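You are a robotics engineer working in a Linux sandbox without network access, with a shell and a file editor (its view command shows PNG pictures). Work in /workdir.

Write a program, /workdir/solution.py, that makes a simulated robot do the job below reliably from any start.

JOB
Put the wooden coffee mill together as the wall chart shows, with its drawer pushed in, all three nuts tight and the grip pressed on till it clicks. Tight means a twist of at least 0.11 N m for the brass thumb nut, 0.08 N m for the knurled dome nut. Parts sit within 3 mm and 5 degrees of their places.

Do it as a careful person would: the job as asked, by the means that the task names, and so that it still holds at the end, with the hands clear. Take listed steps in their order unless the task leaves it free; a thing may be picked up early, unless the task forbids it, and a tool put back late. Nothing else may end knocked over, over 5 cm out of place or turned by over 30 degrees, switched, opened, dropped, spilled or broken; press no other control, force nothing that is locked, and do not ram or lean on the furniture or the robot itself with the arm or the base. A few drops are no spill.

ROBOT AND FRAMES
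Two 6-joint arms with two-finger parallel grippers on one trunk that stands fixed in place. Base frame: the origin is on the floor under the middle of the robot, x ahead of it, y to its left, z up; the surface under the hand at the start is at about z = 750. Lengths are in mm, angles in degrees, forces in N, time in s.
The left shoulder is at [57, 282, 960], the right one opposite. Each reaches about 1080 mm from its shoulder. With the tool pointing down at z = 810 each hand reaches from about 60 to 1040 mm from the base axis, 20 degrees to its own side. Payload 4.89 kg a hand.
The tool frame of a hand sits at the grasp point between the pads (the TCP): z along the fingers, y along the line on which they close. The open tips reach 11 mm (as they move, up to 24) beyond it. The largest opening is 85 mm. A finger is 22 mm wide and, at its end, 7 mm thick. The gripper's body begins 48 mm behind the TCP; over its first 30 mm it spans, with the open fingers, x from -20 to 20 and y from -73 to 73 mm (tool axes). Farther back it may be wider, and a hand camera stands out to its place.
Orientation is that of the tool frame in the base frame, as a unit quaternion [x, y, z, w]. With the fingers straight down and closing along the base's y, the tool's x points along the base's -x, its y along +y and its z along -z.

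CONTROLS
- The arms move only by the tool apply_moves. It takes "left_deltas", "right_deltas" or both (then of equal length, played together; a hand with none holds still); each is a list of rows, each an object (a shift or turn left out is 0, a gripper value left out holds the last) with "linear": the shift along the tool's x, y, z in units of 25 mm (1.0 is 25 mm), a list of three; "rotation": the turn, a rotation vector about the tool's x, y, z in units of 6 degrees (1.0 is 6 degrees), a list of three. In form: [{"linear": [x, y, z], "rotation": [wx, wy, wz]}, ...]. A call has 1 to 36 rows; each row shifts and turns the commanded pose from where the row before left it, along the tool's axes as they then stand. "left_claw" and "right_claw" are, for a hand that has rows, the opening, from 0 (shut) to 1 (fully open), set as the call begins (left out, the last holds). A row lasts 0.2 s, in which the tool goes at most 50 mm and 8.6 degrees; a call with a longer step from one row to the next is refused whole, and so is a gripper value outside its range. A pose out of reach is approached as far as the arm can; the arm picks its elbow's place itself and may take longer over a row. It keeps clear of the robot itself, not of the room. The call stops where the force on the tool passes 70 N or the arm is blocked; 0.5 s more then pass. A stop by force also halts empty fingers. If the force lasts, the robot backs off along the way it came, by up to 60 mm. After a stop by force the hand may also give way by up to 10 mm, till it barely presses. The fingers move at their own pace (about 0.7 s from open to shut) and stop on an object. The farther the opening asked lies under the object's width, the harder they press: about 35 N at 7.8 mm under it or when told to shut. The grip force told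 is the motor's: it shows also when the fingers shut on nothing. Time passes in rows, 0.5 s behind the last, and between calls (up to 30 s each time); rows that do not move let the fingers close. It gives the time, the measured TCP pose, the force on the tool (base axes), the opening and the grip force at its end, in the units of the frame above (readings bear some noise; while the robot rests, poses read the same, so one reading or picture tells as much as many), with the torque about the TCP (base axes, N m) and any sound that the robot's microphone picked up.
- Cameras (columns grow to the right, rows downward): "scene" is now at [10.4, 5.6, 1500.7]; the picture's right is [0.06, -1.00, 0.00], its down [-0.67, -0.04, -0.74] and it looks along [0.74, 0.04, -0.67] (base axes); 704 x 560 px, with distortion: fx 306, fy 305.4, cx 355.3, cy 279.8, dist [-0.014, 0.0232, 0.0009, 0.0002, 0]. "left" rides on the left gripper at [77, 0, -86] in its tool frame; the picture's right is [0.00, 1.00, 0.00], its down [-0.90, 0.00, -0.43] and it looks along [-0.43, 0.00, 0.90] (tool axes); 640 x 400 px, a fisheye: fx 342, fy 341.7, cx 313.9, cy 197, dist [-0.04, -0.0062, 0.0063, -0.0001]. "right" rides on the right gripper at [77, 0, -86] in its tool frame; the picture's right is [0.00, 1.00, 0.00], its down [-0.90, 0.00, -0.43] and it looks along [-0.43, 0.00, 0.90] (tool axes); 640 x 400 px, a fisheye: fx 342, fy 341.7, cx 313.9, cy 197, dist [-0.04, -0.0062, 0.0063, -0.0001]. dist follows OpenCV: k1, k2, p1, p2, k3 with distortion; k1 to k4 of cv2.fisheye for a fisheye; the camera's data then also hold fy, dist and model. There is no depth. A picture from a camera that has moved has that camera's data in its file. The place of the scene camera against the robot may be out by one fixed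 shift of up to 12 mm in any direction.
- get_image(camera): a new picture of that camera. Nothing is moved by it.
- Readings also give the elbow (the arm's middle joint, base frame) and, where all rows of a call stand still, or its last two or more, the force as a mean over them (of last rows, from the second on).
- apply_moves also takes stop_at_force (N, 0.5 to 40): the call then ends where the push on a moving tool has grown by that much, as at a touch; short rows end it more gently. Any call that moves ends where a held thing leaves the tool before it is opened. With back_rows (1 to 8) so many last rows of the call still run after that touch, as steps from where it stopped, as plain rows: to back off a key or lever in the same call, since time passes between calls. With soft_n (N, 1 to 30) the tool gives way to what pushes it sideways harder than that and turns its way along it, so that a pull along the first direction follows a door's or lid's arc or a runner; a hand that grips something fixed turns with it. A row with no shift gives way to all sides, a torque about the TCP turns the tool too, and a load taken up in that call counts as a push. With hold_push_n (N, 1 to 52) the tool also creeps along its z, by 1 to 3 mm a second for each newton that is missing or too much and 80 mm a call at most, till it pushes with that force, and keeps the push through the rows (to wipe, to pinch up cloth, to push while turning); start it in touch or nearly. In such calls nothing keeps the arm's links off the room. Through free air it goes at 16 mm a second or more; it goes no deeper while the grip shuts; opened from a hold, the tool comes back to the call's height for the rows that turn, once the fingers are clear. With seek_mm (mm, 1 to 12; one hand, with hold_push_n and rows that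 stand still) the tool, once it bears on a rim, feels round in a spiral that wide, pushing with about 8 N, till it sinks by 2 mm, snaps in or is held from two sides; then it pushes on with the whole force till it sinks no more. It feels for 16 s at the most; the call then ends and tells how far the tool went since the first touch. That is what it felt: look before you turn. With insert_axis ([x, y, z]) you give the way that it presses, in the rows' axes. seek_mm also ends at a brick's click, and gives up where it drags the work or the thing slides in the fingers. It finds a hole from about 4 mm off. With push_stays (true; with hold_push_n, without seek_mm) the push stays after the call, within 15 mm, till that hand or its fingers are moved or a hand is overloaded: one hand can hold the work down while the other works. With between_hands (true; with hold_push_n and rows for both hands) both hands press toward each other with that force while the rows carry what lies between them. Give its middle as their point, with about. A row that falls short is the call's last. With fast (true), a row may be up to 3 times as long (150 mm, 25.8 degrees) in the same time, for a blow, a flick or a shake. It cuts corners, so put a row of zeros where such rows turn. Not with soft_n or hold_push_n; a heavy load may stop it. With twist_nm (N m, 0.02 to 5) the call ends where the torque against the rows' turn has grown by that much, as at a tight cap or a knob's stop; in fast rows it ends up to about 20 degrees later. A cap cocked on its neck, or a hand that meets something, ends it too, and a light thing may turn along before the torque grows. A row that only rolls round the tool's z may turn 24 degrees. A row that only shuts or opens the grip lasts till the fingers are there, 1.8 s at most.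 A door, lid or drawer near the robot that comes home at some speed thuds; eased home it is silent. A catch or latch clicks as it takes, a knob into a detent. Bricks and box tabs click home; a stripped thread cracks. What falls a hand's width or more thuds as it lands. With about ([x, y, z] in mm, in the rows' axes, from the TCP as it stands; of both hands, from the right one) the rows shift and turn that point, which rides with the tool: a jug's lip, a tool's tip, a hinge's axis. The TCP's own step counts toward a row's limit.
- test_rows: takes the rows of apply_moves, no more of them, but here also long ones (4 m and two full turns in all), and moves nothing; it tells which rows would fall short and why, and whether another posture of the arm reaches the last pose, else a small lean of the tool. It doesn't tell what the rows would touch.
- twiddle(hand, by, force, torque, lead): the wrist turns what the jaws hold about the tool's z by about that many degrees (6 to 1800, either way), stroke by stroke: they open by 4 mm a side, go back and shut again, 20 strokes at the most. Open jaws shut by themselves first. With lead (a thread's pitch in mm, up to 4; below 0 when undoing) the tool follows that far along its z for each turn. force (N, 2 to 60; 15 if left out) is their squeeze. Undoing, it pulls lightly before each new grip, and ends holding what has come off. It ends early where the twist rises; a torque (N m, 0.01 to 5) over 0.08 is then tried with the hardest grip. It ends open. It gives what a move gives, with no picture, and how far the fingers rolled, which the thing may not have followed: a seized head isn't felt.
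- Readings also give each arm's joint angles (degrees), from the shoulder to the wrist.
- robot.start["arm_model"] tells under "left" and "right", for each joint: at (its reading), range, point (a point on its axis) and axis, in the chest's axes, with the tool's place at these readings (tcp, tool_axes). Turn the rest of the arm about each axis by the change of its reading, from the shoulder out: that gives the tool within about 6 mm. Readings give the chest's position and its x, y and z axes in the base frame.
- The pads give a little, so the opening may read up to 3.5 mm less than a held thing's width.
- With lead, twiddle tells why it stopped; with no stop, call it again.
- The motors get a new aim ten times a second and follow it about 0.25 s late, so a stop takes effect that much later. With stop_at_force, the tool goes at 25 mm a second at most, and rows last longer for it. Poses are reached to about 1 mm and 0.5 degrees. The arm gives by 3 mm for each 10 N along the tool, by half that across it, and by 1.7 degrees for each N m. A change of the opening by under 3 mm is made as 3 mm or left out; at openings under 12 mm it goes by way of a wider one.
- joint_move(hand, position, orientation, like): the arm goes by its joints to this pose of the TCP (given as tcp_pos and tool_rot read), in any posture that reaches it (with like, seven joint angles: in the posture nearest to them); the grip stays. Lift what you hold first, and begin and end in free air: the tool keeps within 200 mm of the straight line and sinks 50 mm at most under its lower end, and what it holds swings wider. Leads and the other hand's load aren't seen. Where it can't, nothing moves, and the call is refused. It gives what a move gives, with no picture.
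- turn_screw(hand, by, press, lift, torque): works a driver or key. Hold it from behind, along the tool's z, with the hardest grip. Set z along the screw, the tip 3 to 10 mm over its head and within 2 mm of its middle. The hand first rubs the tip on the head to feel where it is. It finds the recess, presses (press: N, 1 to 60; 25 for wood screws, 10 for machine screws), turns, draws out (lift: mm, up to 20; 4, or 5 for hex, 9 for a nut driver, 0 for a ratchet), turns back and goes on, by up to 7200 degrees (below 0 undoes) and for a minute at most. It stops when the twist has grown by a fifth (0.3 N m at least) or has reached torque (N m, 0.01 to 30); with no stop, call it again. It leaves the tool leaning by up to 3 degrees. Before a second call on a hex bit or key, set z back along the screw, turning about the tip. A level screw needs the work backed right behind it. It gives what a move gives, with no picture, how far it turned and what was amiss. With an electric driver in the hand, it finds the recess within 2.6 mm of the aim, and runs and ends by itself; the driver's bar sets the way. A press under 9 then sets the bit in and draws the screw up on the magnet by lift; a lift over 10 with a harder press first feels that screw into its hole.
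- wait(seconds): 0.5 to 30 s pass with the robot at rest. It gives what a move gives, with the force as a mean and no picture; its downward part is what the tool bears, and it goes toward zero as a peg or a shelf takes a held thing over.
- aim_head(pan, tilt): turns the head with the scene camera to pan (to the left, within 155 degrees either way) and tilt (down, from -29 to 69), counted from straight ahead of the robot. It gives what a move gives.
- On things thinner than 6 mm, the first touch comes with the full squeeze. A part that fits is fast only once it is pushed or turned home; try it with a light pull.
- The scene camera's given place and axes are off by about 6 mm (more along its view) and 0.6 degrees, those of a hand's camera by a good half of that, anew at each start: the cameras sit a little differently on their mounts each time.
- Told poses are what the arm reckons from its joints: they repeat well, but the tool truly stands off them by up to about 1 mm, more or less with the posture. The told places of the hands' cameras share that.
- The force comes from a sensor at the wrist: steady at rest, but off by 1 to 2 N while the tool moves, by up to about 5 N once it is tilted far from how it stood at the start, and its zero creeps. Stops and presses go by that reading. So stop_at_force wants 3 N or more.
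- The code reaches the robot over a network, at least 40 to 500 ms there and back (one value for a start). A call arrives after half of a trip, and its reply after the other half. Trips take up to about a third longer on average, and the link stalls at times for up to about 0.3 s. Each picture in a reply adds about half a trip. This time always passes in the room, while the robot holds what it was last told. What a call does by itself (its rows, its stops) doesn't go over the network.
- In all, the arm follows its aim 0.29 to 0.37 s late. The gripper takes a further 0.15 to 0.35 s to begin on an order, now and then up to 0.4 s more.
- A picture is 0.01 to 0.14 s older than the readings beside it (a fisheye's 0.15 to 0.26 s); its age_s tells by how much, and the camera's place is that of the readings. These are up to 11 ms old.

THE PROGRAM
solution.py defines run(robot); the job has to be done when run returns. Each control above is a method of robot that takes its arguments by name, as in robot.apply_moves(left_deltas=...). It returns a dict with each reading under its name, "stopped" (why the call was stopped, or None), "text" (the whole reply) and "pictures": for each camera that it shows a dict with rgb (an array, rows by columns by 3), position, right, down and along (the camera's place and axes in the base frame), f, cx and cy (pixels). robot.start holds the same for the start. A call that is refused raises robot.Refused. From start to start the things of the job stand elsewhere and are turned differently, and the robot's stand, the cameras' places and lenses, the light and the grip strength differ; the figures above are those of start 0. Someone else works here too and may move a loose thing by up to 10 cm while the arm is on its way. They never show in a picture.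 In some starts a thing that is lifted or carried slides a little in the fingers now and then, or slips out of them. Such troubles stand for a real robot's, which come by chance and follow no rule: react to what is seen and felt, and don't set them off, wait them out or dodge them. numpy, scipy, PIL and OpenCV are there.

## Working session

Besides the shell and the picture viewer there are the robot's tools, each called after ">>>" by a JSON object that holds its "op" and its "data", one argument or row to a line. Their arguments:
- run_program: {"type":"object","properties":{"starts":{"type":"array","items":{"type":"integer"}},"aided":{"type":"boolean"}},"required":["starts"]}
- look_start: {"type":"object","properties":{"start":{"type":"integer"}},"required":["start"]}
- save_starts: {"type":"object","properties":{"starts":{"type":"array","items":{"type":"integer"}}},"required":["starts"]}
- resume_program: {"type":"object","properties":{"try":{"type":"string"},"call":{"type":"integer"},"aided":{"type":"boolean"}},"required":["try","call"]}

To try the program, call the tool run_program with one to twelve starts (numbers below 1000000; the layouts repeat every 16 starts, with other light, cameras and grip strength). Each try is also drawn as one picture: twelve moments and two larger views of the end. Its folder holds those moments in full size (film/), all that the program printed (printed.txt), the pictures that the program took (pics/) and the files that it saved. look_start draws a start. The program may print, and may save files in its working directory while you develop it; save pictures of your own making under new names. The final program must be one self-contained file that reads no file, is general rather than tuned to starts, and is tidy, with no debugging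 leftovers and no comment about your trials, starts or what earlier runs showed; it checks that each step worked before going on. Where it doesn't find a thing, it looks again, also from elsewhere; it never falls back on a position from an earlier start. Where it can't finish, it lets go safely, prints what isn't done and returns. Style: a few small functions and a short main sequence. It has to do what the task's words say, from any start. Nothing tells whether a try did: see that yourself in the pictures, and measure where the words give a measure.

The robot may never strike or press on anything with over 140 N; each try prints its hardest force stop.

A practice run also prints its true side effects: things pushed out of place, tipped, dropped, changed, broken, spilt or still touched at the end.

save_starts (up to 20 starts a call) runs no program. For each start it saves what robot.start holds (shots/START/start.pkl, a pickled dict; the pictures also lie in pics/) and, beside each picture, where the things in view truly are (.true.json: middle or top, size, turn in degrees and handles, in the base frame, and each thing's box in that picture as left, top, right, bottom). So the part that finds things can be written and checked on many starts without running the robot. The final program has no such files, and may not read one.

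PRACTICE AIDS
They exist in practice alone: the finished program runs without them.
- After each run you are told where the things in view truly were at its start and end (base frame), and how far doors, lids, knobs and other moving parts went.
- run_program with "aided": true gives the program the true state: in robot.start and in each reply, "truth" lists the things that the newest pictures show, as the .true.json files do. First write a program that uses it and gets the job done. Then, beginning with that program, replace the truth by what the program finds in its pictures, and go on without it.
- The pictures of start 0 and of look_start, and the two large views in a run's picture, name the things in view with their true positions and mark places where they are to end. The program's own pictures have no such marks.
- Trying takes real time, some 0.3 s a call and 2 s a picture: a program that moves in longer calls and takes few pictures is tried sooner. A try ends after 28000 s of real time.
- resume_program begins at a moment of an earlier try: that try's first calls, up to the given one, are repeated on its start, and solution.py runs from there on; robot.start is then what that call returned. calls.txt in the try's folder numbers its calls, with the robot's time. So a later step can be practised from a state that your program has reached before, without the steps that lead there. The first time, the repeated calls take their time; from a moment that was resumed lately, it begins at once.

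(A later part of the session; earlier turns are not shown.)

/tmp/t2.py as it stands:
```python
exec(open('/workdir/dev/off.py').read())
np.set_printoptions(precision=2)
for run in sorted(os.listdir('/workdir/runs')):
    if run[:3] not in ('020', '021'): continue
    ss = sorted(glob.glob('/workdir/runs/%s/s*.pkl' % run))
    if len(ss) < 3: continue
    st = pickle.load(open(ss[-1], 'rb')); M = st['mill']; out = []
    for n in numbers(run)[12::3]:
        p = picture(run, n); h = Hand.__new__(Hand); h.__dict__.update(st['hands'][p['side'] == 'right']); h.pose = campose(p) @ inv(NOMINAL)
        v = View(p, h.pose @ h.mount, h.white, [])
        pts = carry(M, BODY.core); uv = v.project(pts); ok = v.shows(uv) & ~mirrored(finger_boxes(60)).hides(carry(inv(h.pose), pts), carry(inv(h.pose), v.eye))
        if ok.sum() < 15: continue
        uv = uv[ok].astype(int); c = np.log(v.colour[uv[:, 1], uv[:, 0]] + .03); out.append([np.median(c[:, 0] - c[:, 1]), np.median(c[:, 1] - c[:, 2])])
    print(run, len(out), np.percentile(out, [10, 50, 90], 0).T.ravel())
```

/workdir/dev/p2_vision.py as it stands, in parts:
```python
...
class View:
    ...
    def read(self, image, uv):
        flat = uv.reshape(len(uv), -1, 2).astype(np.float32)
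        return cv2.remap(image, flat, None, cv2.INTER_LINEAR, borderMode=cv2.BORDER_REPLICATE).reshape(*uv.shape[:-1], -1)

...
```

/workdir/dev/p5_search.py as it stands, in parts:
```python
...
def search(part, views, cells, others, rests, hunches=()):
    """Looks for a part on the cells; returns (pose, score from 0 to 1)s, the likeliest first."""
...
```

```bash
cd /workdir/dev; cat x_tools.py x_debug.py x_fall.py x_resume.py; cat lg.sh drops.py rs.py; ls /workdir /workdir/tries 2>/dev/null | head -150
```

```text
# ---- development only
import pickle, os, time
np.set_printoptions(precision=1, suppress=True, linewidth=170)
class Spy:
    def __init__(s, robot, base=0):
        s.robot, s.start, s.n, s.last, s.t, s.truth = robot, robot.start, base, robot.start, 0, []
        s.Refused = robot.Refused
    def __getattr__(s, name):
        def call(**k):
            r = getattr(s.robot, name)(**k); s.n += 1; s.last = r; s.t = r.get('t', s.t)
            if name == 'get_image': s.truth = r.get('truth', []); s.pic = s.n
            elif extra(r['text']):
                side = k.get('hand') or ('left' if 'left_deltas' in k else 'right')
                log('   ', name, {a: b for a, b in k.items() if 'deltas' not in a and a != 'insert_axis'}, np.array(r[side + '_tcp_pos']), 'F', np.array(r[side + '_force']), '|', extra(r['text']))
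            return r
        return call
def extra(text):
    return ' / '.join(l for l in text.split('\n') if l.strip() and not l.startswith(('left_', 'right_', 'chest', 'head pan', 't:', 'left joints', 'right joints', 'stops so far'))).replace('the force on the tool changed by as much as was asked; the commanded pose now lies on the row\'s line, as far along as the tool got', 'touch').replace('; the commanded pose is now the measured one', '')[:400]
SPY = [None]
LOG = []
def log(*a):
    LOG.append(('#%d t%.0f ' % (SPY[0].n, SPY[0].t) if SPY[0] else '') + ' '.join(map(str, a)))
    with open('log.txt', 'a') as f: f.write(LOG[-1] + '\n')
def P(T): return 'None' if T is None else '%s%s' % (T[:3, 3].round(1), rotvec(T).round(1))
def H(T): return '%s y%.0f t%.0f' % (T[:3, 3].round(), wrap(heading(T[:3, 1]) - 90), np.degrees(np.arctan2(-T[2, 0], -T[2, 2])))
def overlay(v, items, name, scale=2):
    im = cv2.resize((255 * np.clip(v.colour[..., ::-1] * .8, 0, 1) ** .65).astype(np.uint8), None, fx=scale, fy=scale, interpolation=cv2.INTER_CUBIC)
    for k, (s, T) in enumerate(items):
        for q in v.outline(s, T, [(a, b) for a, b in items if b is not T])[1]:
            cv2.circle(im, tuple(((q + .5) * scale - .5).round().astype(int)), 1, [(255, 0, 255), (255, 255, 0), (0, 255, 0)][min(k, 2)], -1)
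    cv2.imwrite(name + '.jpg', im)
TRUE = {'body': 'coffee mill body', 'drawer': 'grounds drawer', 'bridge': 'black bridge', 'spindle': 'mill spindle', 'grinding ring': 'grinding ring', 'hopper': 'copper hopper',
        'spacer': 'white spacer', 'setting wheel': 'setting wheel', 'crank': 'mill crank', 'left thumb nut': 'brass thumb nut', 'right thumb nut': 'brass thumb nut', 'dome nut': 'knurled dome nut', 'grip': 'wooden crank grip'}

def wrapf(name, before=None, after=None, owner=None):
    f = getattr(owner, name) if owner else globals()[name]
    def g(*a, **k):
        before and before(*a, **k); r = f(*a, **k); after and after(r, *a, **k); return r
    g.__name__ = name
    setattr(owner, name, g) if owner else globals().__setitem__(name, g)
B = [None]; FITS = []; FOUND = []
def terr(part, T):
    ts = [t for t in SPY[0].truth if t['name'] == TRUE[part.name]]
    if not ts or T is None: return ''
    c = carry(T, part.shape.middle); t = min(ts, key=lambda t: norm(c - t['centre']))
    return 'ERR %s%s (true z%s yaw %s tilt %s)' % ((c - t['centre']).round(1), ' lean %.0f' % lean(T) if lean(T) > .5 else '', t['foot_top_z'][0], t['yaw'], t['tilt'])
def shot(v, items, tag): overlay(v, items, 'o%03d_%s' % (SPY[0].pic, tag.replace(' ', '_')))
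wrapf('fit', after=lambda r, shape, T, views, *a, **k: FITS.append((shape, r[0], r[1], views, T)))
wrapf('search', after=lambda r, *a, **k: FOUND.__setitem__(slice(None), r))
def found(r, bench, part, views, cells, need, *a, **k):
    log('  find', part.name, r, 'need', need, [round(float(s), 2) for T, s in FOUND[:4]], P(part.pose if r else FOUND[0][0]), terr(part, part.pose if r else FOUND[0][0]))
    if part.astray:
        pickle.dump(dict(name=part.name, mill=bench.mill.pose, parts=[(p.pose, p.fitted) for p in bench.parts], views=[v.call for v in views], gaps=[v.gap for v in views], cells=cells.astype(np.float32), need=need, hunches=k.get('hunches', ()),
                         truth=[t for v in views for t in v.truth if t['name'] == TRUE[part.name]], result=r), open('f%03d_%d.pkl' % (SPY[0].n, len(cells)), 'wb'))
    if part.astray and len(views) > 1 and FOUND[0][0] is not None: shot(views[min(1, len(views) - 1)], [(part.shape, part.pose if r else FOUND[0][0])], 'far_' + part.name)
    if len(views) == 1 and FOUND[0][0] is not None: shot(views[0], [(part.shape, part.pose if r else FOUND[0][0])], 'find_' + part.name)
wrapf('find', after=found, owner=Bench)
wrapf('find_mill', after=lambda r, b, *a, **k: log('  find_mill', r, [round(float(s), 2) for T, s in FOUND[:3]], P(b.mill.pose), terr(b.mill, b.mill.pose)), owner=Bench)
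def checked_mill(r, b, hand, view):
    f = FITS[0]; log('  mill', r, '%.2f' % f[2], 'moved', (f[1] - f[4])[:2, 3], P(b.mill.pose), terr(b.mill, b.mill.pose))
    shot(view, ([(hand.load.shape, hand.pose @ hand.held)] if hand.load else []) + [(BODY, b.mill.pose)] + [(p.shape, b.mill.pose @ p.fitted) for p in b.parts if p.fitted is not None], 'mill')
wrapf('check_mill', before=lambda *a: FITS.clear(), after=checked_mill, owner=Bench)
def checked_load(r, hand, view):
    was = FITS[0][4]; d = inv(hand.pose) @ (hand.pose @ hand.held) @ inv(was) @ hand.pose; m = carry(inv(hand.pose) @ was, hand.load.shape.middle)
    log('  load', hand.load.name, r, [round(f[2], 2) for f in FITS], 'shift', carry(d, m) - m, 'turn', rotvec(d), 'gap', hand.gap, terr(hand.load, hand.pose @ hand.held))
    if not r or FITS[0][2] < .3: shot(view, [(hand.load.shape, hand.pose @ hand.held), (hand.load.shape, was)], 'load')
wrapf('check_load', before=lambda *a: FITS.clear(), after=checked_load)
wrapf('plan_grasp', after=lambda r, bench, hand, part, targets: log('  plan', part.name, hand.side, '%.1f' % r[1], *([H(r[0]), 'tips', carry(inv(part.pose) @ r[0], [0, 0, fingertip(part.width)])] if r[0] is not None else [])))
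wrapf('lower', after=lambda r, hand, goal, *a: log('  lower', r, H(goal), 'off', (hand.pose - goal)[:3, 3], 'F', hand.force))
wrapf('find_thread', after=lambda r, hand, goal, *a: log('  thread', r, H(goal), 'off', (hand.pose - goal)[:3, 3], 'F', hand.force))
def seated(r, bench, hand, part):
    f = FITS[-1]; log('  seated', part.name, r, part.fitted is not None, '%.2f' % f[2], P(inv(bench.mill.pose @ part.seat) @ f[1]), terr(part, bench.mill.pose @ part.seat))
wrapf('on_seat', after=seated)
wrapf('touch_top', after=lambda r, bench, hand, part, *a: log('  touch', part.name, '%.1f' % r))
wrapf('drawer_gap', after=lambda r, bench, hand, part: log('  gap %.1f' % r, '%.2f' % FITS[-1][2], terr(part, bench.mill.pose @ part.seat)))
STRAYS = {}
def strays(v, hand):
    for t in SPY[0].truth:
        if t['name'] not in TRUE.values():
            key = min([k for k in STRAYS if k[0] == t['name'] and norm(np.subtract(STRAYS[k], t['centre'])) < 20] or [(t['name'], len(STRAYS))], key=lambda k: norm(np.subtract(STRAYS.get(k, t['centre']), t['centre'])))
            if key in STRAYS and 1.5 < norm(np.subtract(STRAYS[key], t['centre'])) and 'ball' not in t['name']: log('  STRAY', t['name'], STRAYS[key], '->', t['centre'])
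            STRAYS[key] = t['centre']
wrapf('look', after=strays, owner=Hand)
wrapf('look', after=lambda v, hand: v.__dict__.update(call=SPY[0].n, gap=hand.gap, truth=SPY[0].truth), owner=Hand)
wrapf('put_aside', after=lambda r, bench, hand: log('  aside', H(hand.aim)))
COUNT, LOOKS, HOME = [0], [], [os.path.basename(os.getcwd()), None]
wrapf('look', after=lambda v, hand: LOOKS.append((v.pose, hand.side)), owner=Hand)
def begin(bench, step, part):
    B[0] = bench; COUNT[0] += 1
    if 'STATE' in globals(): HOME[:] = STATE['run'], STATE['views']
    elif HOME[1] is None: HOME[1] = [(side, k + 2, pose) for k, (pose, side) in enumerate(LOOKS) if any(v.pose is pose for v in bench.first_views)]
    if step is not clear_lane:
        log('STEP', step.__name__, part.name, 'wall %.0f' % (time.time() - T0))
        hs = [h.__dict__.pop('robot') for h in bench.hands]; fv = bench.first_views
        for v in fv: v.spread = {}
        try: pickle.dump(dict(n=SPY[0].n, count=COUNT[0] - 1, run=HOME[0], views=HOME[1], mill=bench.mill.pose, parts=[(p.pose, p.fitted, p.seat) for p in bench.parts], hands=[{k: v for k, v in h.__dict__.items() if k not in ('reply', 'load')} for h in bench.hands],
                              trays=[(s.hull.max(0), T) for s, T in bench.trays], middle=bench.middle, stands=[T for s, T in bench.stands]), open('s%03d.pkl' % SPY[0].n, 'wb'))
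        finally:
            for h, r in zip(bench.hands, hs): h.robot = r
wrapf('persist', before=begin)
_init = Mishap.__init__
def mishap(s, *a): _init(s, *a); log('MISHAP', *a, '| last fit %.2f' % FITS[-1][2] if FITS else '')
Mishap.__init__ = mishap
T0 = time.time()
_run = run
def run(robot):
    SPY[0] = Spy(robot)
    try: _run(SPY[0])
    finally: log('END wall %.0f cpu %.0f mem %.0f' % (time.time() - T0, time.process_time(), __import__('resource').getrusage(0).ru_maxrss / 1e3))
# ---- practice only: lets go of parts while they are carried, and skips the screwing
START = int(HOME[0].split('start')[1]); RNG = np.random.default_rng(START); BUDGET, ARMED, BROKEN = {}, [], []
def arm(bench, hand, goal, land=True):
    name = hand.load.name; BUDGET.setdefault(name, 1 + (RNG.random() < .25))
    if BUDGET[name] and sys._getframe(2).f_code.co_name != 'put_aside':
        BUDGET[name] -= 1; ARMED.append((hand, RNG.uniform(-.1, .9)))
def dropping(s, **k):
    call = Spy.__getattr__(s, 'apply_moves')
    if not ARMED: return call(**k)
    hand, share = ARMED.pop(); key, claw = hand.side + '_deltas', hand.side + '_claw'; rows = k[key]; cut = max(0, int(share * len(rows)))
    if cut: call(**{key: rows[:cut]})
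    r = call(**{key: rows[cut:cut + 3], claw: min(1, (hand.load.width + 6) / 85)})
    log('DROP', hand.load.name, 'row', cut, 'of', len(rows), np.array(r[hand.side + '_tcp_pos']))
    return dict(call(**{key: [{}], claw: 0}), stopped='left')
def fake(bench, part):
    if part.seat is None: part.seat = bench.parts[-3].seat @ turn(z=-75) @ shift(68, 0, 8.7)
    hand = fetch(bench, part, bench.mill.pose @ shift(z=part.proud) @ part.seat @ part.twins)
    seats = bench.mill.pose @ shift(z=part.proud) @ part.seat @ part.twins
    bring(bench, hand, seats[handiest(bench, hand, seats)] @ inv(hand.held), land=False)
    check_load(hand, hand.look())
    put_aside(bench, hand)
_persist2, DONE = persist, set()
def persist2(bench, step, part):
    if step in (clear_lane, draw_mill_out): return _persist2(bench, step, part)
    if part.name in DONE: return
    DONE.add(part.name)
    if step is not slide_drawer_in: step = fake if BROKEN or part.name == 'grip' else stack
    try: _persist2(bench, step, part); log('OK', part.name)
    except Mishap:
        log('FAILED', part.name)
        if part.name in ('spindle', 'bridge', 'spacer', 'setting wheel', 'crank', 'grinding ring', 'hopper'): BROKEN.append(part)
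        with suppress(Mishap): free_hands(bench)
import sys
if START >= 200:
    wrapf('bring', before=arm); Spy.apply_moves = dropping; persist = persist2
# ---- resume from a pickled step: build.sh x_resume.py after setting RESUME in /workdir/dev/resume.txt ("run call")
import glob, json
RUN, N = open('/workdir/dev/resume.txt').read().split()[:2]
STATE = pickle.load(open('/workdir/runs/%s/s%03d.pkl' % (RUN, int(N)), 'rb'))
def _campose(p):
    T = shift(*p['position']); T[:3, :3] = Rotation.from_matrix(np.column_stack([p[k] for k in ('right', 'down', 'along')])).as_matrix(); return T
def _hand_init(s, robot, side):
    s.__dict__.update(STATE['hands'][side == 'right']); s.robot, s.load, s.reply = robot, None, robot.start
    s.__dict__.setdefault('home', shift(560, 250 * s.outward, 1080) @ DOWN); s.note(robot.start)
Hand.__init__ = _hand_init
def survey(bench):
    SPY[0].n = int(N); bench.mill.pose, bench.middle = STATE['mill'], STATE['middle']
    for p, (pose, fitted, seat) in zip(bench.parts, STATE['parts']): p.pose, p.fitted, p.seat = pose, fitted, seat
    for (x, y, z), T in STATE['trays']:
        rims = [Box([s * (x - 3.5), -y, 0], [s * x, y, RIM - TABLE]) for s in (-1, 1)] + [Box([-x, s * (y - 3.5), 0], [x, s * y, RIM - TABLE]) for s in (-1, 1)]
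        bench.trays.append((Shape(Box([-x, -y, 0], [x, y, TRAY - TABLE]), *rims), T))
    for side, k, pose in STATE['views']:
        f = sorted(glob.glob('/workdir/runs/%s/pics/*_[lr]*.png' % STATE['run']))[k]; p = json.load(open(f[:-4] + '.json')); p['rgb'] = cv2.imread(f)[..., ::-1].copy()
        h = bench.hands[side == 'right']; bench.first_views.append(View(p, pose, h.white, [(mirrored(finger_boxes(85)), pose @ inv(h.mount))]))
    bench.stands = list(zip((SOCKET, RIBS), STATE.get('stands', [])))
    COUNT[0] = 0
_persist = persist
def persist(bench, step, part):
    if COUNT[0] < STATE['count']: COUNT[0] += 1
    else: _persist(bench, step, part)
#!/bin/bash
# lg.sh run from to : compact log lines between two call numbers
awk -v a=$2 -v b=$3 '{n=substr($1,2)+0; if (n>=a && n<=b) print}' /workdir/runs/$1/log.txt | sed -e "s/{'hand'.*torque': \(0\.[0-9]*\)}/\1/" -e 's/the twist at the wrist rose to the torque asked for/TIGHT/' -e 's/apply_moves //' -e "s/'stop_at_force'/saf/" -e 's/stopped in row/row/' -e 's/  */ /g' | cut -c1-${4:-190}
import sys,re
for run in sys.argv[1:]:
    print('==',run); L=open('/workdir/runs/%s/log.txt'%run).read().split('\n')
    for i,l in enumerate(L):
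        if ' DROP ' in l:
            name=l.split('DROP ')[1].split(' row')[0]; out=[]; first=None
            for m in L[i+1:]:
                if ' DROP ' in m: out.append('->drop'); break
                if re.search(r' (OK|FAILED) ',m): out.append(m.split()[2]); break
                if ' find '+name in m and first is None: first=m
                if 'MISHAP' in m and 'slipped' not in m and 'giving' not in m:
                    w=m.split('MISHAP ')[1].split(' |')[0].replace(name,'').replace('the ','')[:22]
                    if not out or out[-1]!=w: out.append(w)
                if ' aside ' in m: out.append('aside')
            f=first and re.sub(r'need 0.\d+ ','',first.split(name)[1])
            f=f and re.sub(r'\]\[[^\]]*\] ','] ',f)
            print(l.split()[0],name,re.sub(r' +',' ',l.split('row')[1]),'|',f and re.sub(r' +',' ',re.sub(r'(\[0\.\d+), [^\]]*\]',r'\1]',f)),'|',','.join(out))
"""Rebuilds the bench of a run at a pickled step."""
exec(open('/workdir/dev/off.py').read())
def trays_of(S):
    out = []
    for (x, y, z), T in S['trays']:
        rims = [Box([s * (x - 3.5), -y, 0], [s * x, y, RIM - TABLE]) for s in (-1, 1)] + [Box([-x, s * (y - 3.5), 0], [x, s * y, RIM - TABLE]) for s in (-1, 1)]
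        out.append((Shape(Box([-x, -y, 0], [x, y, TRAY - TABLE]), *rims), T))
    return out
def bench_at(run, call):
    f = [f for f in sorted(glob.glob('/workdir/runs/%s/s[0-9]*.pkl' % run), key=lambda f: int(f.split('/s')[-1][:-4])) if int(f.split('/s')[-1][:-4]) <= call][-1]
    S = pickle.load(open(f, 'rb')); b = Bench.__new__(Bench); b.mill, b.parts = Part('body', BODY, WOOD, twins=[0]), mill_parts(); b.bumps = []
    b.mill.pose, b.middle, b.trays = S['mill'], S['middle'], trays_of(S); b.stands = list(zip((SOCKET, RIBS), S.get('stands', [])))
    for p, (pose, fitted, seat) in zip(b.parts, S['parts']): p.pose, p.fitted, p.seat = pose, fitted, seat
    b.hands = []
    for d in S['hands']:
        h = Hand.__new__(Hand); h.__dict__.update(d); h.load = None; b.hands.append(h)
    b.left, b.right = b.hands
    b.first_views = [view_of(run, numbers(run)[k - 2]) for side, k, pose in S['views']]
    return b
def part_of(b, name): return [p for p in b.parts if name in p.name][0]
/workdir:
__pycache__
dev
lay.py
pics
runs
shots
solution.py
start0
```

```bash
cd /workdir; ls runs | tr '\n' ' '; df -h . | tail -1; cat dev/off.py; cat dev/t2.py; python3 dev/drops.py 030_start208 030_start209 030_start210 030_start211 030_start212 030_start213 | cut -c1-260
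```

```text
002_start1 003_start0 004_start11 005_start11 006_start11 007_start11 008_start11 009_start11 010_start11 011_start11 012_start11 013_start11 014_start11 015_start11 016_start11 017_start16 017_start17 017_start18 017_start19 017_start20 017_start21 017_start22 017_start23 017_start24 017_start25 017_start26 017_start27 018_start28 018_start29 018_start30 018_start31 019_start32 019_start35 019_start40 019_start44 020_start35 020_start38 020_start40 020_start44 021_start48 021_start55 021_start59 021_start61 022_start61 023_start64 023_start65 023_start70 023_start71 023_start73 023_start74 023_start75 023_start79 024_start71 025_start82 025_start83 025_start84 025_start88 025_start91 025_start92 025_start93 025_start94 026_start101 026_start102 026_start103 026_start105 026_start107 026_start82 026_start96 026_start97 027_start108 027_start109 027_start110 027_start111 027_start112 027_start113 027_start114 027_start115 027_start116 027_start123 028_start111 029_start108 029_start109 029_start110 029_start200 029_start201 029_start202 029_start203 029_start204 029_start205 029_start206 029_start207 030_start108 030_start109 030_start110 030_start208 030_start209 030_start210 030_start211 030_start212 030_start213 /dev/vda        252G  4.6G   77G   6% /
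"""Offline helpers: rebuild views of a run."""
import glob, json, sys, time, re
for f in sorted(glob.glob('/workdir/dev/p[1-9]*.py')) + ['/workdir/dev/x_tools.py']: exec(compile(open(f).read(), f, 'exec'))
_s = pickle.load(open('/workdir/shots/0/start.pkl', 'rb'))
def campose(p):
    T = shift(*p['position']); T[:3, :3] = Rotation.from_matrix(np.column_stack([p[k] for k in ('right', 'down', 'along')])).as_matrix(); return T
_T = shift(*_s['left_tcp_pos']); _T[:3, :3] = Rotation.from_quat(_s['left_tool_rot']).as_matrix()
NOMINAL = inv(_T) @ campose(_s['pictures']['left'])
def picture(run, n, side=None):
    f = glob.glob('/workdir/runs/%s/pics/%03d_%s.png' % (run, n, side or '[lr]*'))[0]
    p = json.load(open(f[:-4] + '.json')); p['rgb'] = cv2.imread(f)[..., ::-1].copy(); p['side'] = f.split('_')[-1][:-4]; return p
HANDS = {}
def hand_of(run, side):
    if (run, side) not in HANDS:
        h = Hand.__new__(Hand); p = picture(run, 0, side); h.pose = campose(p) @ inv(NOMINAL); h.calibrate(p); h.side, h.outward, h.load = side, 1 if side == 'left' else -1, None; HANDS[run, side] = h
    return HANDS[run, side]
def view_of(run, n, gap=85):
    p = picture(run, n); h = hand_of(run, p['side']); h.pose = campose(p) @ inv(NOMINAL)
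    v = View(p, h.pose @ h.mount, h.white, [(mirrored(finger_boxes(gap)), h.pose)]); v.tool = h.pose; return v
def numbers(run): return sorted({int(os.path.basename(f)[:3]) for f in glob.glob('/workdir/runs/%s/pics/*_[lr]*.png' % run)} - {0})
def pic(run, call):
    """The picture number of a get_image call."""
    calls = [int(l.split()[0]) for l in open('/workdir/runs/%s/calls.txt' % run) if 'get_image' in l]
    return numbers(run)[calls.index(call)]
exec(open('/workdir/dev/rs.py').read())
import resource
def test(run, name, calls, centre, half, step, truth, gap=85):
    b = bench_at(run, calls[0]); part = part_of(b, name); views = [view_of(run, pic(run, c), gap) for c in calls]; part.astray = True
    t0 = time.time(); cells = b.cells(np.array(centre), half, step); cells = cells[b.known_ground(cells)]
    found = search(part, views, cells, b.things(part), part.resting(part.lies))
    print(run, name, calls, 'truth', truth, 'search %.1fs' % (time.time() - t0))
    for T, s in found[:5]:
        if T is not None: print('   %.2f' % s, carry(T, part.shape.middle) - truth[:3], 'tilt %.0f' % lean(T))
    if found[0][0] is not None: overlay(views[-1], [(part.shape, found[0][0])], '/tmp/t_%s_%d' % (run[-3:], calls[-1]))
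if __name__ == '__main__':
    test('029_start203', 'spindle', [121, 124], (640, -100), 130, 2.5, np.array([631.5, -93.4, 777, 93]))
    test('029_start202', 'ring', [224, 227], (800, -61), 130, 2.5, np.array([818, -61, 779, 70]))
    print(resource.getrusage(0).ru_maxrss/1e3)
== 030_start208
#73 drawer  6 of 11 [577.2 242.3 841.1] |  True [0.5] [617.2 298.8 752.3] ERR [-0. -0.7 0.8] lean 8 (true z748.0 yaw -93.0 tilt 7) | aside,OK
#142 spindle  10 of 14 [685.3 110.8 995.5] |  False [0.41] [751.2 215.5 766.5] ERR [ 79.8 35.3 -86.3] lean 96 (true z821.0 yaw -172.0 tilt 97) | there is no way to tak, is not where it was,there is no way to tak, is not where it was,there is no way to tak, is 
== 030_start209
#151 drawer  0 of 11 [797.1 126.7 837.6] |  True [0.57] [831.6 178.3 754. ] ERR [-0.6 0.6 0.2] (true z754.0 yaw -91.0 tilt 0) | OK
#208 spindle  8 of 14 [773. -91.8 997.6] |  False [0.4] [ 841.6 -157. 754. ] ERR [-0.3 -2. 44.5] (true z746.0 yaw -104.0 tilt 92) | there is no way to tak, is not where it was
== 030_start210
#52 drawer  7 of 12 [561.9 186.9 834. ] |  True [0.6] [574. 230.7 750. ] ERR [-0.3 0.6 0.2] (true z750.0 yaw -90.0 tilt 0) | OK
#108 spindle  6 of 14 [744.6 -25.7 961.5] |  True [0.52] [753.5 -41.4 754. ] ERR [-0.5 1.6 0.5] (true z754.0 yaw -91.0 tilt 0) | ->drop
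#126 spindle  3 of 9 [725.2 6.2 995.1] |  True [0.46] [750.4 -38.8 754. ] ERR [-0.5 1.2 0.5] (true z754.0 yaw -88.0 tilt 0) | OK
#162 grinding ring  3 of 17 [814.6 -80.4 849.2] |  True [0.67] [ 867.3 -126.8 754. ] ERR [-0.6 1.2 0.5] (true z754.0 yaw -86.0 tilt 0) | OK
#206 hopper  11 of 15 [692.1 62. 988.6] |  False [0.0] None  | OK
#267 bridge  10 of 16 [708.7 95.5 969.8] |  False [0.28] [813.7 -7.1 756.5] ERR [ 90.6 -118.8 -79.8] lean 25 (true z836.0 yaw -61.0 tilt 0) | there is no way to tak, is nowhere to be seen,FAILED
#422 left thumb nut  11 of 13 [684.2 119.9 969.9] |  False [0.0] None  | aside,aside,OK
#489 right thumb nut  10 of 14 [689.4 48.3 974.2] |  False [0.0] None  |  is nowhere to be seen,FAILED
#684 spacer  12 of 16 [ 680.2 70.2 1011.4] |  False [0.3] [769.3 -7.7 758.2] ERR [ 93.8 -20.8 -84.1] lean 93 (true z836.0 yaw -26.0 tilt 0) | there is no way to tak,left hand did not get ,there is no way to tak, is nowhere to be seen,FAILED
#815 setting wheel  11 of 14 [ 683.8 75.7 1006.8] |  True [0.61] [782.9 -30.6 758.8] ERR [ 0.8 0.1 -0. ] lean 18 (true z753.0 yaw 172.0 tilt 18) | aside,aside,OK
#868 crank  3 of 18 [788.1 -42.9 905.3] |  True [0.54] [793.1 -19.4 772.1] ERR [ 0.1 0.4 -10.9] lean 177 (true z754.0 yaw -79.0 tilt 6) | there is no way to tak,aside,->drop
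#912 crank  13 of 19 [ 690.7 4.2 1008.3] |  True [0.63] [620. -39. 750.] ERR [-0.8 1.5 -1. ] (true z750.0 yaw -5.0 tilt 0) | aside,aside,OK
#1058 grip  7 of 13 [654.5 -17.6 984.5] |  True [0.6] [572.2 -34.5 763.3] ERR [ 0.8 -0.1 -0.1] lean 91 (true z746.0 yaw -129.0 tilt 90) | aside,->drop
#1088 grip  0 of 13 [597.5 -62.4 844.1] |  True [0.52] [555.8 -69.9 783. ] ERR [-0.3 0.1 0.5] lean 180 (true z750.0 yaw 68.0 tilt 180) | aside,aside,aside, could not be turned r,aside,aside,aside, could not be turned r,aside,aside,OK
== 030_start211
#63 drawer  1 of 12 [718.6 221.8 835.2] |  True [0.55] [766.7 274.9 754. ] ERR [-0.6 -0.1 0.2] (true z754.0 yaw -92.0 tilt 0) | OK
#120 spindle  12 of 15 [686.7 68.8 995.5] | None | OK
#137 grinding ring  0 of 17 [ 872.9 -147.7 848. ] |  True [0.52] [ 898.9 -163.7 751.8] ERR [-0.4 -0.7 -1.7] lean 2 (true z754.0 yaw -90.0 tilt 0) | aside, could not be lined up,aside, could not be lined up,aside, could not be lined up,aside, could not be lined
#450 hopper  12 of 15 [681.4 63.7 986.6] |  False [0.24] [764.2 1.4 779. ] ERR [ 58.2 -39.1 -81.3] lean 72 (true z830.0 yaw -92.0 tilt 24) |  is nowhere to be seen,FAILED
#627 bridge  13 of 17 [692.3 74.5 971. ] |  False [0.19] [733.4 147.1 757. ] ERR [ 79.4 68.1 -86. ] (true z830.0 yaw 35.0 tilt 167) |  is nowhere to be seen,FAILED
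#812 left thumb nut  3 of 13 [715. 192.5 929.3] |  True [0.68] [724.5 209.8 754. ] ERR [-0.5 -1.2 0. ] (true z754.0 yaw 143.0 tilt 0) | aside,OK
#845 right thumb nut  7 of 16 [704.7 159.9 958.2] |  True [0.67] [721.7 187.9 760.6] ERR [-0.7 -0. -0.4] lean 65 (true z749.0 yaw -69.0 tilt 60) | aside,aside,OK
#893 spacer  7 of 13 [711.6 17.2 970.1] |  True [0.61] [794.1 -66.8 755.7] ERR [-1.2 -2.5 1.5] lean 18 (true z754.0 yaw -156.0 tilt 180) | aside,->drop
#927 spacer  0 of 13 [586.2 -60.5 835.4] |  True [0.67] [568.4 -95.2 757.8] ERR [ 0.8 -1.7 0.9] lean 89 (true z747.0 yaw -24.0 tilt 90) | there is no way to tak,aside,aside,OK
#989 setting wheel  5 of 13 [732.1 -1.3 954.5] |  True [0.56] [755.1 -33.8 754. ] ERR [-0.8 -1.8 -4.6] (true z753.0 yaw -102.0 tilt 18) | there is no way to tak,aside,aside,OK
#1058 crank  2 of 17 [791.6 -38.8 883.5] |  True [0.62] [803.9 -32.6 754. ] ERR [-0.1 -2.9 0. ] (true z754.0 yaw -85.0 tilt 0) | aside,OK
#1092 dome nut  4 of 15 [729.7 -66.2 911.6] |  True [0.56] [ 788. -153.2 764.1] ERR [-1.6 -0.6 -0.2] lean 86 (true z750.0 yaw -113.0 tilt 87) | aside,aside,OK
#1138 grip  14 of 19 [669.9 -21.6 954.8] |  True [0.67] [658.2 -39. 746.2] ERR [-1. -0.9 -3.3] lean 4 (true z750.0 yaw -126.0 tilt 0) | aside,aside,OK
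== 030_start212
#53 drawer  2 of 11 [691.1 116. 835.7] |  True [0.54] [730.7 164.4 768.7] ERR [-0.9 0.2 0.6] lean 9 (true z754.0 yaw -90.0 tilt 9) | fingers met something ,aside,OK
#142 spindle  12 of 14 [686.2 -32.6 995.6] | None | OK
#156 grinding ring  2 of 17 [ 833.6 -203.2 848.1] |  True [0.68] [ 854.3 -194.7 771.8] ERR [ 0. -0. 0.1] lean 59 (true z741.0 yaw -82.0 tilt 58) | aside,OK
#217 hopper  7 of 15 [771.4 -85.7 961.1] |  False [0.43] [785. -60.9 750. ] ERR [-0.8 -0.9 0. ] (true z750.0 yaw -162.0 tilt 0) | OK
#286 bridge  11 of 17 [703.2 -11.3 968.9] |  False [0.27] [727.1 52.2 774. ] ERR [ 0.3 37.3 -62.2] lean 18 (true z836.0 yaw -59.0 tilt 0) | there is no way to tak, is nowhere to be seen,FAILED
#432 left thumb nut  8 of 13 [690.3 46.1 957.6] | None | 
== 030_start213
#51 drawer  7 of 12 [557.9 88.5 835.9] |  True [0.59] [546.1 122.9 750. ] ERR [-0.2 0.8 0.2] (true z750.0 yaw -89.0 tilt 0) | OK
#105 spindle  11 of 15 [690.4 -37.2 994.4] | None | fingers did not get ,OK
#125 grinding ring  0 of 17 [ 873.2 -245.9 857.9] |  True [0.55] [ 898.1 -260.4 754. ] ERR [-0.8 0.6 0.5] (true z754.0 yaw -91.0 tilt 0) |  could not be lined up,aside, could not be lined up,aside, could not be lined up,aside, could not be lined up,aside, coul
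#444 hopper  0 of 15 [ 840.7 -131.5 831.9] |  True [0.54] [ 885.9 -162.8 754. ] ERR [-1. 0.2 0. ] (true z754.0 yaw -90.0 tilt 0) | aside,OK
#480 bridge  9 of 16 [717.2 2.2 968.3] |  False [0.17] [737.9 13.9 785.6] ERR [ 4.9 -3.4 -50.8] lean 26 (true z836.0 yaw -49.0 tilt 0) | there is no way to tak, is nowhere to be seen,FAILED
#638 left thumb nut  8 of 13 [689.8 51.1 958.3] |  False [0.0] None  | there is no way to tak,FAILED
#730 right thumb nut  2 of 14 [717.6 109.7 917. ] |  True [0.67] [723.8 135.2 754. ] ERR [-0.2 -0.8 0. ] (true z754.0 yaw 72.0 tilt 0) | aside,OK
#765 spacer  9 of 15 [709.6 -87.1 973. ] |  True [0.57] [728.3 -97.9 750. ] ERR [0.3 1.1 0. ] (true z750.0 yaw -61.0 tilt 180) | right hand did not get,aside,OK
#808 setting wheel  3 of 12 [ 739.9 -107.3 937.7] |  True [0.73] [ 760.3 -139.7 754. ]  | aside,OK
#841 crank  5 of 17 [ 771.1 -111.4 885.1] |  True [0.54] [ 743.3 -121.4 767.4]  | there is no way to tak,FAILED
#904 dome nut  10 of 13 [689. -22.3 971.1] |  True [0.48] [623.7 -91.1 750. ]  |  is not where it was,there is no way to tak, is not where it was,there is no way to tak,FAILED
#1072 grip  0 of 15 [ 652.7 -215.3 821. ] |  True [0.52] [ 594.1 -240. 758.3]  | aside,->drop
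#1103 grip  7 of 10 [685.1 -95.5 947.6] |  True [0.56] [ 702.4 -120.2 766. ]  | there is no way to tak,FAILED
```

```bash
cd /workdir/runs; for r in 017* 018* 019* 020* 021* 023* 025* 026* 027* 029_start1* 030_start1*; do f=$r/log.txt; [ -f $f ] || f=$r/printed.txt; s=$(grep -i -h "slipped" $f | sed -e 's/ out of the fingers.*//' -e 's/.*the //' -e 's/ slipped//' | tr '\n' ','); e=$(tail -1 $r/printed.txt | cut -c1-60); echo "$r [$s] $e"; done
```

```text
017_start16 [] wall 1798747424.0505295 1798747434.5910583 sim 7.3
017_start17 [] wall 1798747424.2158394 1798747437.820652 sim 10.8
017_start18 [] wall 1798747424.1700747 1798747435.2724328 sim 8.2
017_start19 [] wall 1798747459.8642323 1798747469.9330397 sim 8.4
017_start20 [] wall 1798747424.0462987 1798747435.5502021 sim 8.5
017_start21 [] wall 1798747460.002638 1798747472.36052 sim 11.9
017_start22 [] wall 1798747442.9188054 1798747454.4913974 sim 8.6
017_start23 [] wall 1798747461.2379725 1798747472.4475114 sim 9.9
017_start24 [] wall 1798747442.0316725 1798747454.7555914 sim 10.2
017_start25 [] wall 1798747461.2360456 1798747472.268518 sim 8.8
017_start26 [] wall 1798747442.5748396 1798747453.1102057 sim 8.5
017_start27 [] wall 1798747443.0982316 1798747454.4426467 sim 8.6
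018_start28 [] wall 1798747510.6042206 1798747521.0725894 sim 8.3
018_start29 [] wall 1798747510.6362607 1798747522.4112904 sim 9.9
018_start30 [] wall 1798747510.8581407 1798747522.324097 sim 9.5
018_start31 [] wall 1798747508.4909859 1798747520.62334 sim 11.0
019_start32 [grinding ring,] Not done: giving up on the grinding ring
019_start35 [drawer,] <run_path>.Mishap: the left hand did not get to its place
019_start40 [] Not done: giving up on the setting wheel
019_start44 [] <run_path>.Mishap: the left hand did not get to its place
020_start35 [] The coffee mill is put together.
020_start38 [] The coffee mill is put together.
020_start40 [] Not done: giving up on the spacer
020_start44 [] The coffee mill is put together.
021_start48 [] Not done: giving up on the dome nut
021_start55 [] Not done: giving up on the setting wheel
021_start59 [] Not done: giving up on the grip
021_start61 [] Not done: giving up on the dome nut
023_start64 [grip,] Not done: giving up on the grip
023_start65 [left thumb nut,] The coffee mill is put together.
023_start70 [drawer,drawer,] The coffee mill is put together.
023_start71 [] The coffee mill is put together.
023_start73 [setting wheel,] The coffee mill is put together.
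023_start74 [] The coffee mill is put together.
023_start75 [] Not done: giving up on the dome nut
023_start79 [] The coffee mill is put together.
025_start82 [] Not done: giving up on the drawer
025_start83 [grip,] The coffee mill is put together.
025_start84 [] The coffee mill is put together.
025_start88 [] The coffee mill is put together.
025_start91 [left thumb nut,grip,] Not done: giving up on the grip
025_start92 [] The coffee mill is put together.
025_start93 [] The coffee mill is put together.
025_start94 [drawer,bridge,crank,] The coffee mill is put together.
026_start101 [grip,] The coffee mill is put together.
026_start102 [] The coffee mill is put together.
026_start103 [] The coffee mill is put together.
026_start105 [] The coffee mill is put together.
026_start107 [] Not done: a tray is nowhere to be seen
026_start82 [] The coffee mill is put together.
026_start96 [] The coffee mill is put together.
026_start97 [] The coffee mill is put together.
027_start108 [] The coffee mill is put together.
027_start109 [grinding ring,] The coffee mill is put together.
027_start110 [] The coffee mill is put together.
027_start111 [right thumb nut,] Not done: giving up on the right thumb nut
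027_start112 [] The coffee mill is put together.
027_start113 [drawer,] The coffee mill is put together.
027_start114 [] Not done: giving up on the spacer
027_start115 [bridge,] Not done: giving up on the bridge
027_start116 [setting wheel,] The coffee mill is put together.
027_start123 [] The coffee mill is put together.
029_start108 [] 
029_start109 [] 
029_start110 [] 
030_start108 [drawer,] Not done: giving up on the drawer
030_start109 [bridge,] The coffee mill is put together.
030_start110 [] The coffee mill is put together.
```

```bash
cd /workdir/dev; ./lg.sh 030_start108 40 150 230; ls ../runs/030_start108 | head -50 | tr '\n' ' '
```

```text
#43 t108 mill True 0.62 moved [-0.4 -0.1] [844.1 76.6 750. ][ 0. 0. -2.2] ERR [-0.9 1.6 1. ] (true z750.0 yaw -92.0 tilt 0)
#52 t124 mill True 0.59 moved [ 1.3 -0.1] [735.3 72.6 750. ][ 0. 0. -0.3] ERR [-0.7 0.6 1. ] (true z750.0 yaw -90.0 tilt 0)
#52 t124 STEP slide_drawer_in drawer wall 339
#57 t132 mill True 0.53 moved [-1.7 -0.3] [733.6 72.3 750. ][ 0. 0. -0.8] ERR [-2.4 0.3 1. ] (true z750.0 yaw -90.0 tilt 0)
#57 t132 plan drawer left 3.1 [853. 241. 799.] y-0 t15 tips [ 26.4 -40. 21.8]
#61 t138 find drawer True need 0.25 [0.55, 0.46, 0.0] [833.9 280.9 754. ][0. 0. 0.1] ERR [-2.4 -0.1 0.2] (true z754.0 yaw -90.0 tilt 0)
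#61 t138 plan drawer left 3.1 [854. 241. 799.] y0 t15 tips [ 26.4 -40. 21.8]
#68 t152 load drawer True [0.66, 0.52] shift [-0.9 0. 2.5] turn [0.1 0. 0.2] gap 4.8 ERR [-0. 0. -1.5] lean 1 (true z764.0 yaw -91.0 tilt 0)
#69 t156 {} [602.9 37.3 812.3] F [ 0.3 -0.7 1.1] | row 10 (left hand): the held thing left the tool
#69 t156 MISHAP the drawer slipped out of the fingers | last fit 0.52
#78 t172 find drawer True need 0.4 [0.58, 0.58, 0.58, 0.54] [580.2 79.7 750. ][ 0. 0. -0.1] ERR [-0. 1.6 0.2] (true z750.0 yaw -90.0 tilt 0)
#81 t200 mill True 0.53 moved [-0.6 -0.1] [733. 72.2 750. ][ 0. 0. -0.] ERR [-3. 0.2 1. ] (true z750.0 yaw -90.0 tilt 0)
#81 t200 plan drawer left 3.0 [601. 40. 794.] y-0 t15 tips [ 26.8 -40. 20.7]
#85 t206 find drawer True need 0.25 [0.58, 0.53, 0.53, 0.5] [579. 79. 750.][ 0. 0. -0.4] ERR [-1.3 0.8 0.2] (true z750.0 yaw -90.0 tilt 0)
#85 t206 plan drawer left 3.0 [599. 39. 794.] y-0 t15 tips [ 26.8 -40. 20.7]
#92 t220 load drawer True [0.58, 0.5] shift [-0.8 -0.1 1.7] turn [0.1 0. 0.4] gap 4.8 ERR [-0.1 -0.2 -1.4] lean 1 (true z765.0 yaw -91.0 tilt 1)
#99 t235 {saf: 3.5} [652.5 31.9 807.8] F [ 1.5 0.3 -3.9] | row 21 (left hand): touch
#105 t242 mill True 0.55 moved [-0.7 -0. ] [732.3 72.2 750. ][0. 0. 0.3] ERR [-3.7 0.2 1. ] (true z750.0 yaw -90.0 tilt 0)
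#105 t242 gap 49.4 0.55 ERR [46.6 0. -0.8] (true z754.0 yaw -90.0 tilt 6)
#108 t248 {saf: 4} [585.4 71.8 791.6] F [-0.2 -0.5 1.4] | row 9 (left hand): touch
#113 t254 mill True 0.55 moved [ 0.9 -0.1] [733.2 72.1 750. ][ 0. 0. -0.2] ERR [-2.8 0.1 1. ] (true z750.0 yaw -90.0 tilt 0)
#113 t254 gap 43.1 0.60 ERR [43.4 0.2 -0.8] (true z755.0 yaw -90.0 tilt 6)
#116 t261 {saf: 4} [586.8 72.6 792. ] F [ 0.1 -0.8 0.4] | row 7 (left hand): touch
#121 t267 mill True 0.51 moved [1.3 0.2] [734.5 72.2 750. ][ 0. 0. -0.4] ERR [-3.5 0.2 1. ] (true z750.0 yaw -90.0 tilt 0)
#121 t267 gap 42.7 0.59 ERR [42.7 0.4 -0.8] (true z755.0 yaw -90.0 tilt 6)
#124 t274 {saf: 4} [588.5 73. 791.4] F [ 0.1 -0.5 0.6] | row 7 (left hand): touch
#125 t276 MISHAP the drawer does not go home | last fit 0.59
#129 t280 mill True 0.53 moved [ 1.2 -0.3] [735.7 71.9 750. ][ 0. 0. -0.8] ERR [-3.3 -0.1 1. ] (true z750.0 yaw -90.0 tilt 0)
#129 t280 gap 42.6 0.53 ERR [42.9 0.2 -0.8] (true z755.0 yaw -90.0 tilt 6)
#132 t287 {saf: 4} [589.6 74.3 792.5] F [-0.1 -0.7 1.3] | row 6 (left hand): touch
#137 t292 mill True 0.55 moved [ 0.9 -0.1] [736.6 71.8 750. ][ 0. 0. -0.] ERR [-2.4 -0.2 1. ] (true z750.0 yaw -90.0 tilt 0)
#137 t292 gap 43.0 0.58 ERR [42.8 0.8 -0.8] (true z755.0 yaw -90.0 tilt 6)
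#140 t299 {saf: 4} [590. 73.1 791.3] F [-0.2 -1.3 1.4] | row 7 (left hand): touch
#145 t304 mill True 0.57 moved [1.2 0.2] [737.8 72.1 750. ][ 0. 0. -0.1] ERR [-3.2 0.1 1. ] (true z750.0 yaw -90.0 tilt 0)
#145 t304 gap 43.0 0.57 ERR [43.1 1.1 -0.8] (true z755.0 yaw -90.0 tilt 6)
#148 t311 {saf: 4} [591.4 73.4 791.9] F [ 0.3 -0.8 0.9] | row 6 (left hand): touch
#149 t313 MISHAP the drawer does not go home | last fit 0.57
calls.txt f078_11025.pkl f085_121.pkl film film.png log.txt o029_find_grip.jpg o043_mill.jpg o052_mill.jpg o057_mill.jpg o061_find_drawer.jpg o078_far_drawer.jpg o081_mill.jpg o085_find_drawer.jpg o105_mill.jpg o113_mill.jpg o121_mill.jpg o129_mill.jpg o137_mill.jpg o145_mill.jpg o153_mill.jpg o161_mill.jpg o169_mill.jpg o177_mill.jpg o185_mill.jpg o193_mill.jpg o201_mill.jpg o209_mill.jpg o217_mill.jpg o225_mill.jpg o233_mill.jpg o241_mill.jpg o249_mill.jpg o257_mill.jpg o265_mill.jpg pics printed.txt s038.pkl s052.pkl solution.py 
```

```bash
cd /workdir/runs; for r in 023* 025* 026* 027* 030_start1*; do f=$r/log.txt; [ -f $f ] || f=$r/printed.txt; python3 - $f <<'E'
import sys,re
L=open(sys.argv[1]).read().split('\n'); mill=None
for i,l in enumerate(L):
    m=re.search(r' mill (True|False) \S+ moved \[[^\]]*\] \[\s*(\S+)\s+(\S+)',l)
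    if m: mill=float(m.group(2)),float(m.group(3))
    if 'MISHAP' in l and 'slipped' in l:
        p=re.search(r'\[\s*(-?[\d.]+)\s+(-?[\d.]+)\s+([\d.]+)\s*\] F',L[i-1])
        row=re.search(r'row \d+',L[i-1])
        nxt=[x for x in L[i+1:i+8] if ' find ' in x or 'seated' in x][:1]
        print(sys.argv[1][:13],l.split()[0],l.split('the ')[1][:16].split(' slip')[0],row and row.group(0),p and mill and [round(float(p.group(1))-mill[0]),round(float(p.group(2))-mill[1]),round(float(p.group(3))-750)], re.sub(r' +',' ',nxt[0])[5:130] if nxt else '')
E
done
```

```text
023_start64/l #784 grip row 4 [-84, -187, 229] 
023_start65/l #198 left thumb nut s row 5 [-84, 238, 214] t450 find left thumb nut True need 0.4 [0.57, 0.47, 0.46, 0.45] [654.9 203.9 750. ][0. 0. 0.] ERR [-0. -1.1 0. ] (true z750.0
023_start70/l #69 drawer row 10 [-114, -20, 197] 148 find drawer True need 0.4 [0.48, 0.48, 0.35, 0.35] [542.2 -23.4 750. ][ 0. 0. 80.3] ERR [-0.3 -1.1 0.2] (true z750.0 yaw 
023_start70/l #85 drawer row 4 [-178, 81, 189] 178 find drawer True need 0.4 [0.48, 0.48, 0.43, 0.42] [540.9 -21.3 750. ][ 0. 0. 78.8] ERR [-0.7 -0.2 0.2] (true z750.0 yaw 
023_start73/l #354 setting wheel sl row 5 [87, -116, 187] t910 find setting wheel True need 0.4 [0.73, 0.0] [713.2 3.6 754. ][0. 0. 0.] ERR [-0.7 -0.4 0.4] (true z754.0 yaw -91.0 tilt
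025_start83/l #436 grip row 5 [-72, -227, 49] t1221 find grip True need 0.4 [0.48, 0.46, 0.45, 0.33] [ 582.8 -182.2 763.7][-31.5 87.5 30.6] ERR [-1.5 -0.7 0.2] (true z749.
025_start91/l #195 left thumb nut s row 9 [0, 48, 185] t362 seated left thumb nut True True 0.81 [-0.2 -0.1 6.7][ 1.8 0.6 -0. ] ERR [ 0.9 0.7 -6. ] (true z888.0 yaw -72.0 tilt 0)
025_start91/l #440 grip row 6 [-52, -160, 228] t1203 find grip False need 0.4 [0.0] None 
025_start94/l #62 drawer row 3 [-115, -39, 71] 165 find drawer True need 0.4 [0.51, 0.35, 0.31, 0.31] [542.3 -31.6 750. ][0. 0. 4.2] ERR [-0.1 -0.2 0.2] (true z750.0 yaw -8
025_start94/l #182 bridge row 4 [94, 114, 159] t414 find bridge True need 0.4 [0.66, 0.66, 0.66, 0.66] [797.2 85.6 754. ][ 0. 0. -0.5] ERR [ 3.2 -0.4 -7. ] (true z761.0 yaw
025_start94/l #388 crank row 5 [114, -137, 51] t1110 find crank True need 0.4 [0.65, 0.55, 0.54, 0.0] [ 813.7 -138. 754. ][ 0. 0. -88.] ERR [ 0.9 -0.4 0. ] (true z754.0 yaw
026_start101/ #373 grip row 12 [-23, -135, 204] t1077 find grip False need 0.4 [0.0] None 
030_start108/ #69 drawer row 10 [-131, -35, 62] 172 find drawer True need 0.4 [0.58, 0.58, 0.58, 0.54] [580.2 79.7 750. ][ 0. 0. -0.1] ERR [-0. 1.6 0.2] (true z750.0 yaw -90
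030_start109/ #144 bridge row 5 [96, 105, 132] t316 find bridge True need 0.4 [0.64, 0.63, 0.63, 0.63] [793.8 184.4 759.3][-8.4 -2.1 0.1] ERR [-0.3 0. -1.7] lean 9 (true z7
```

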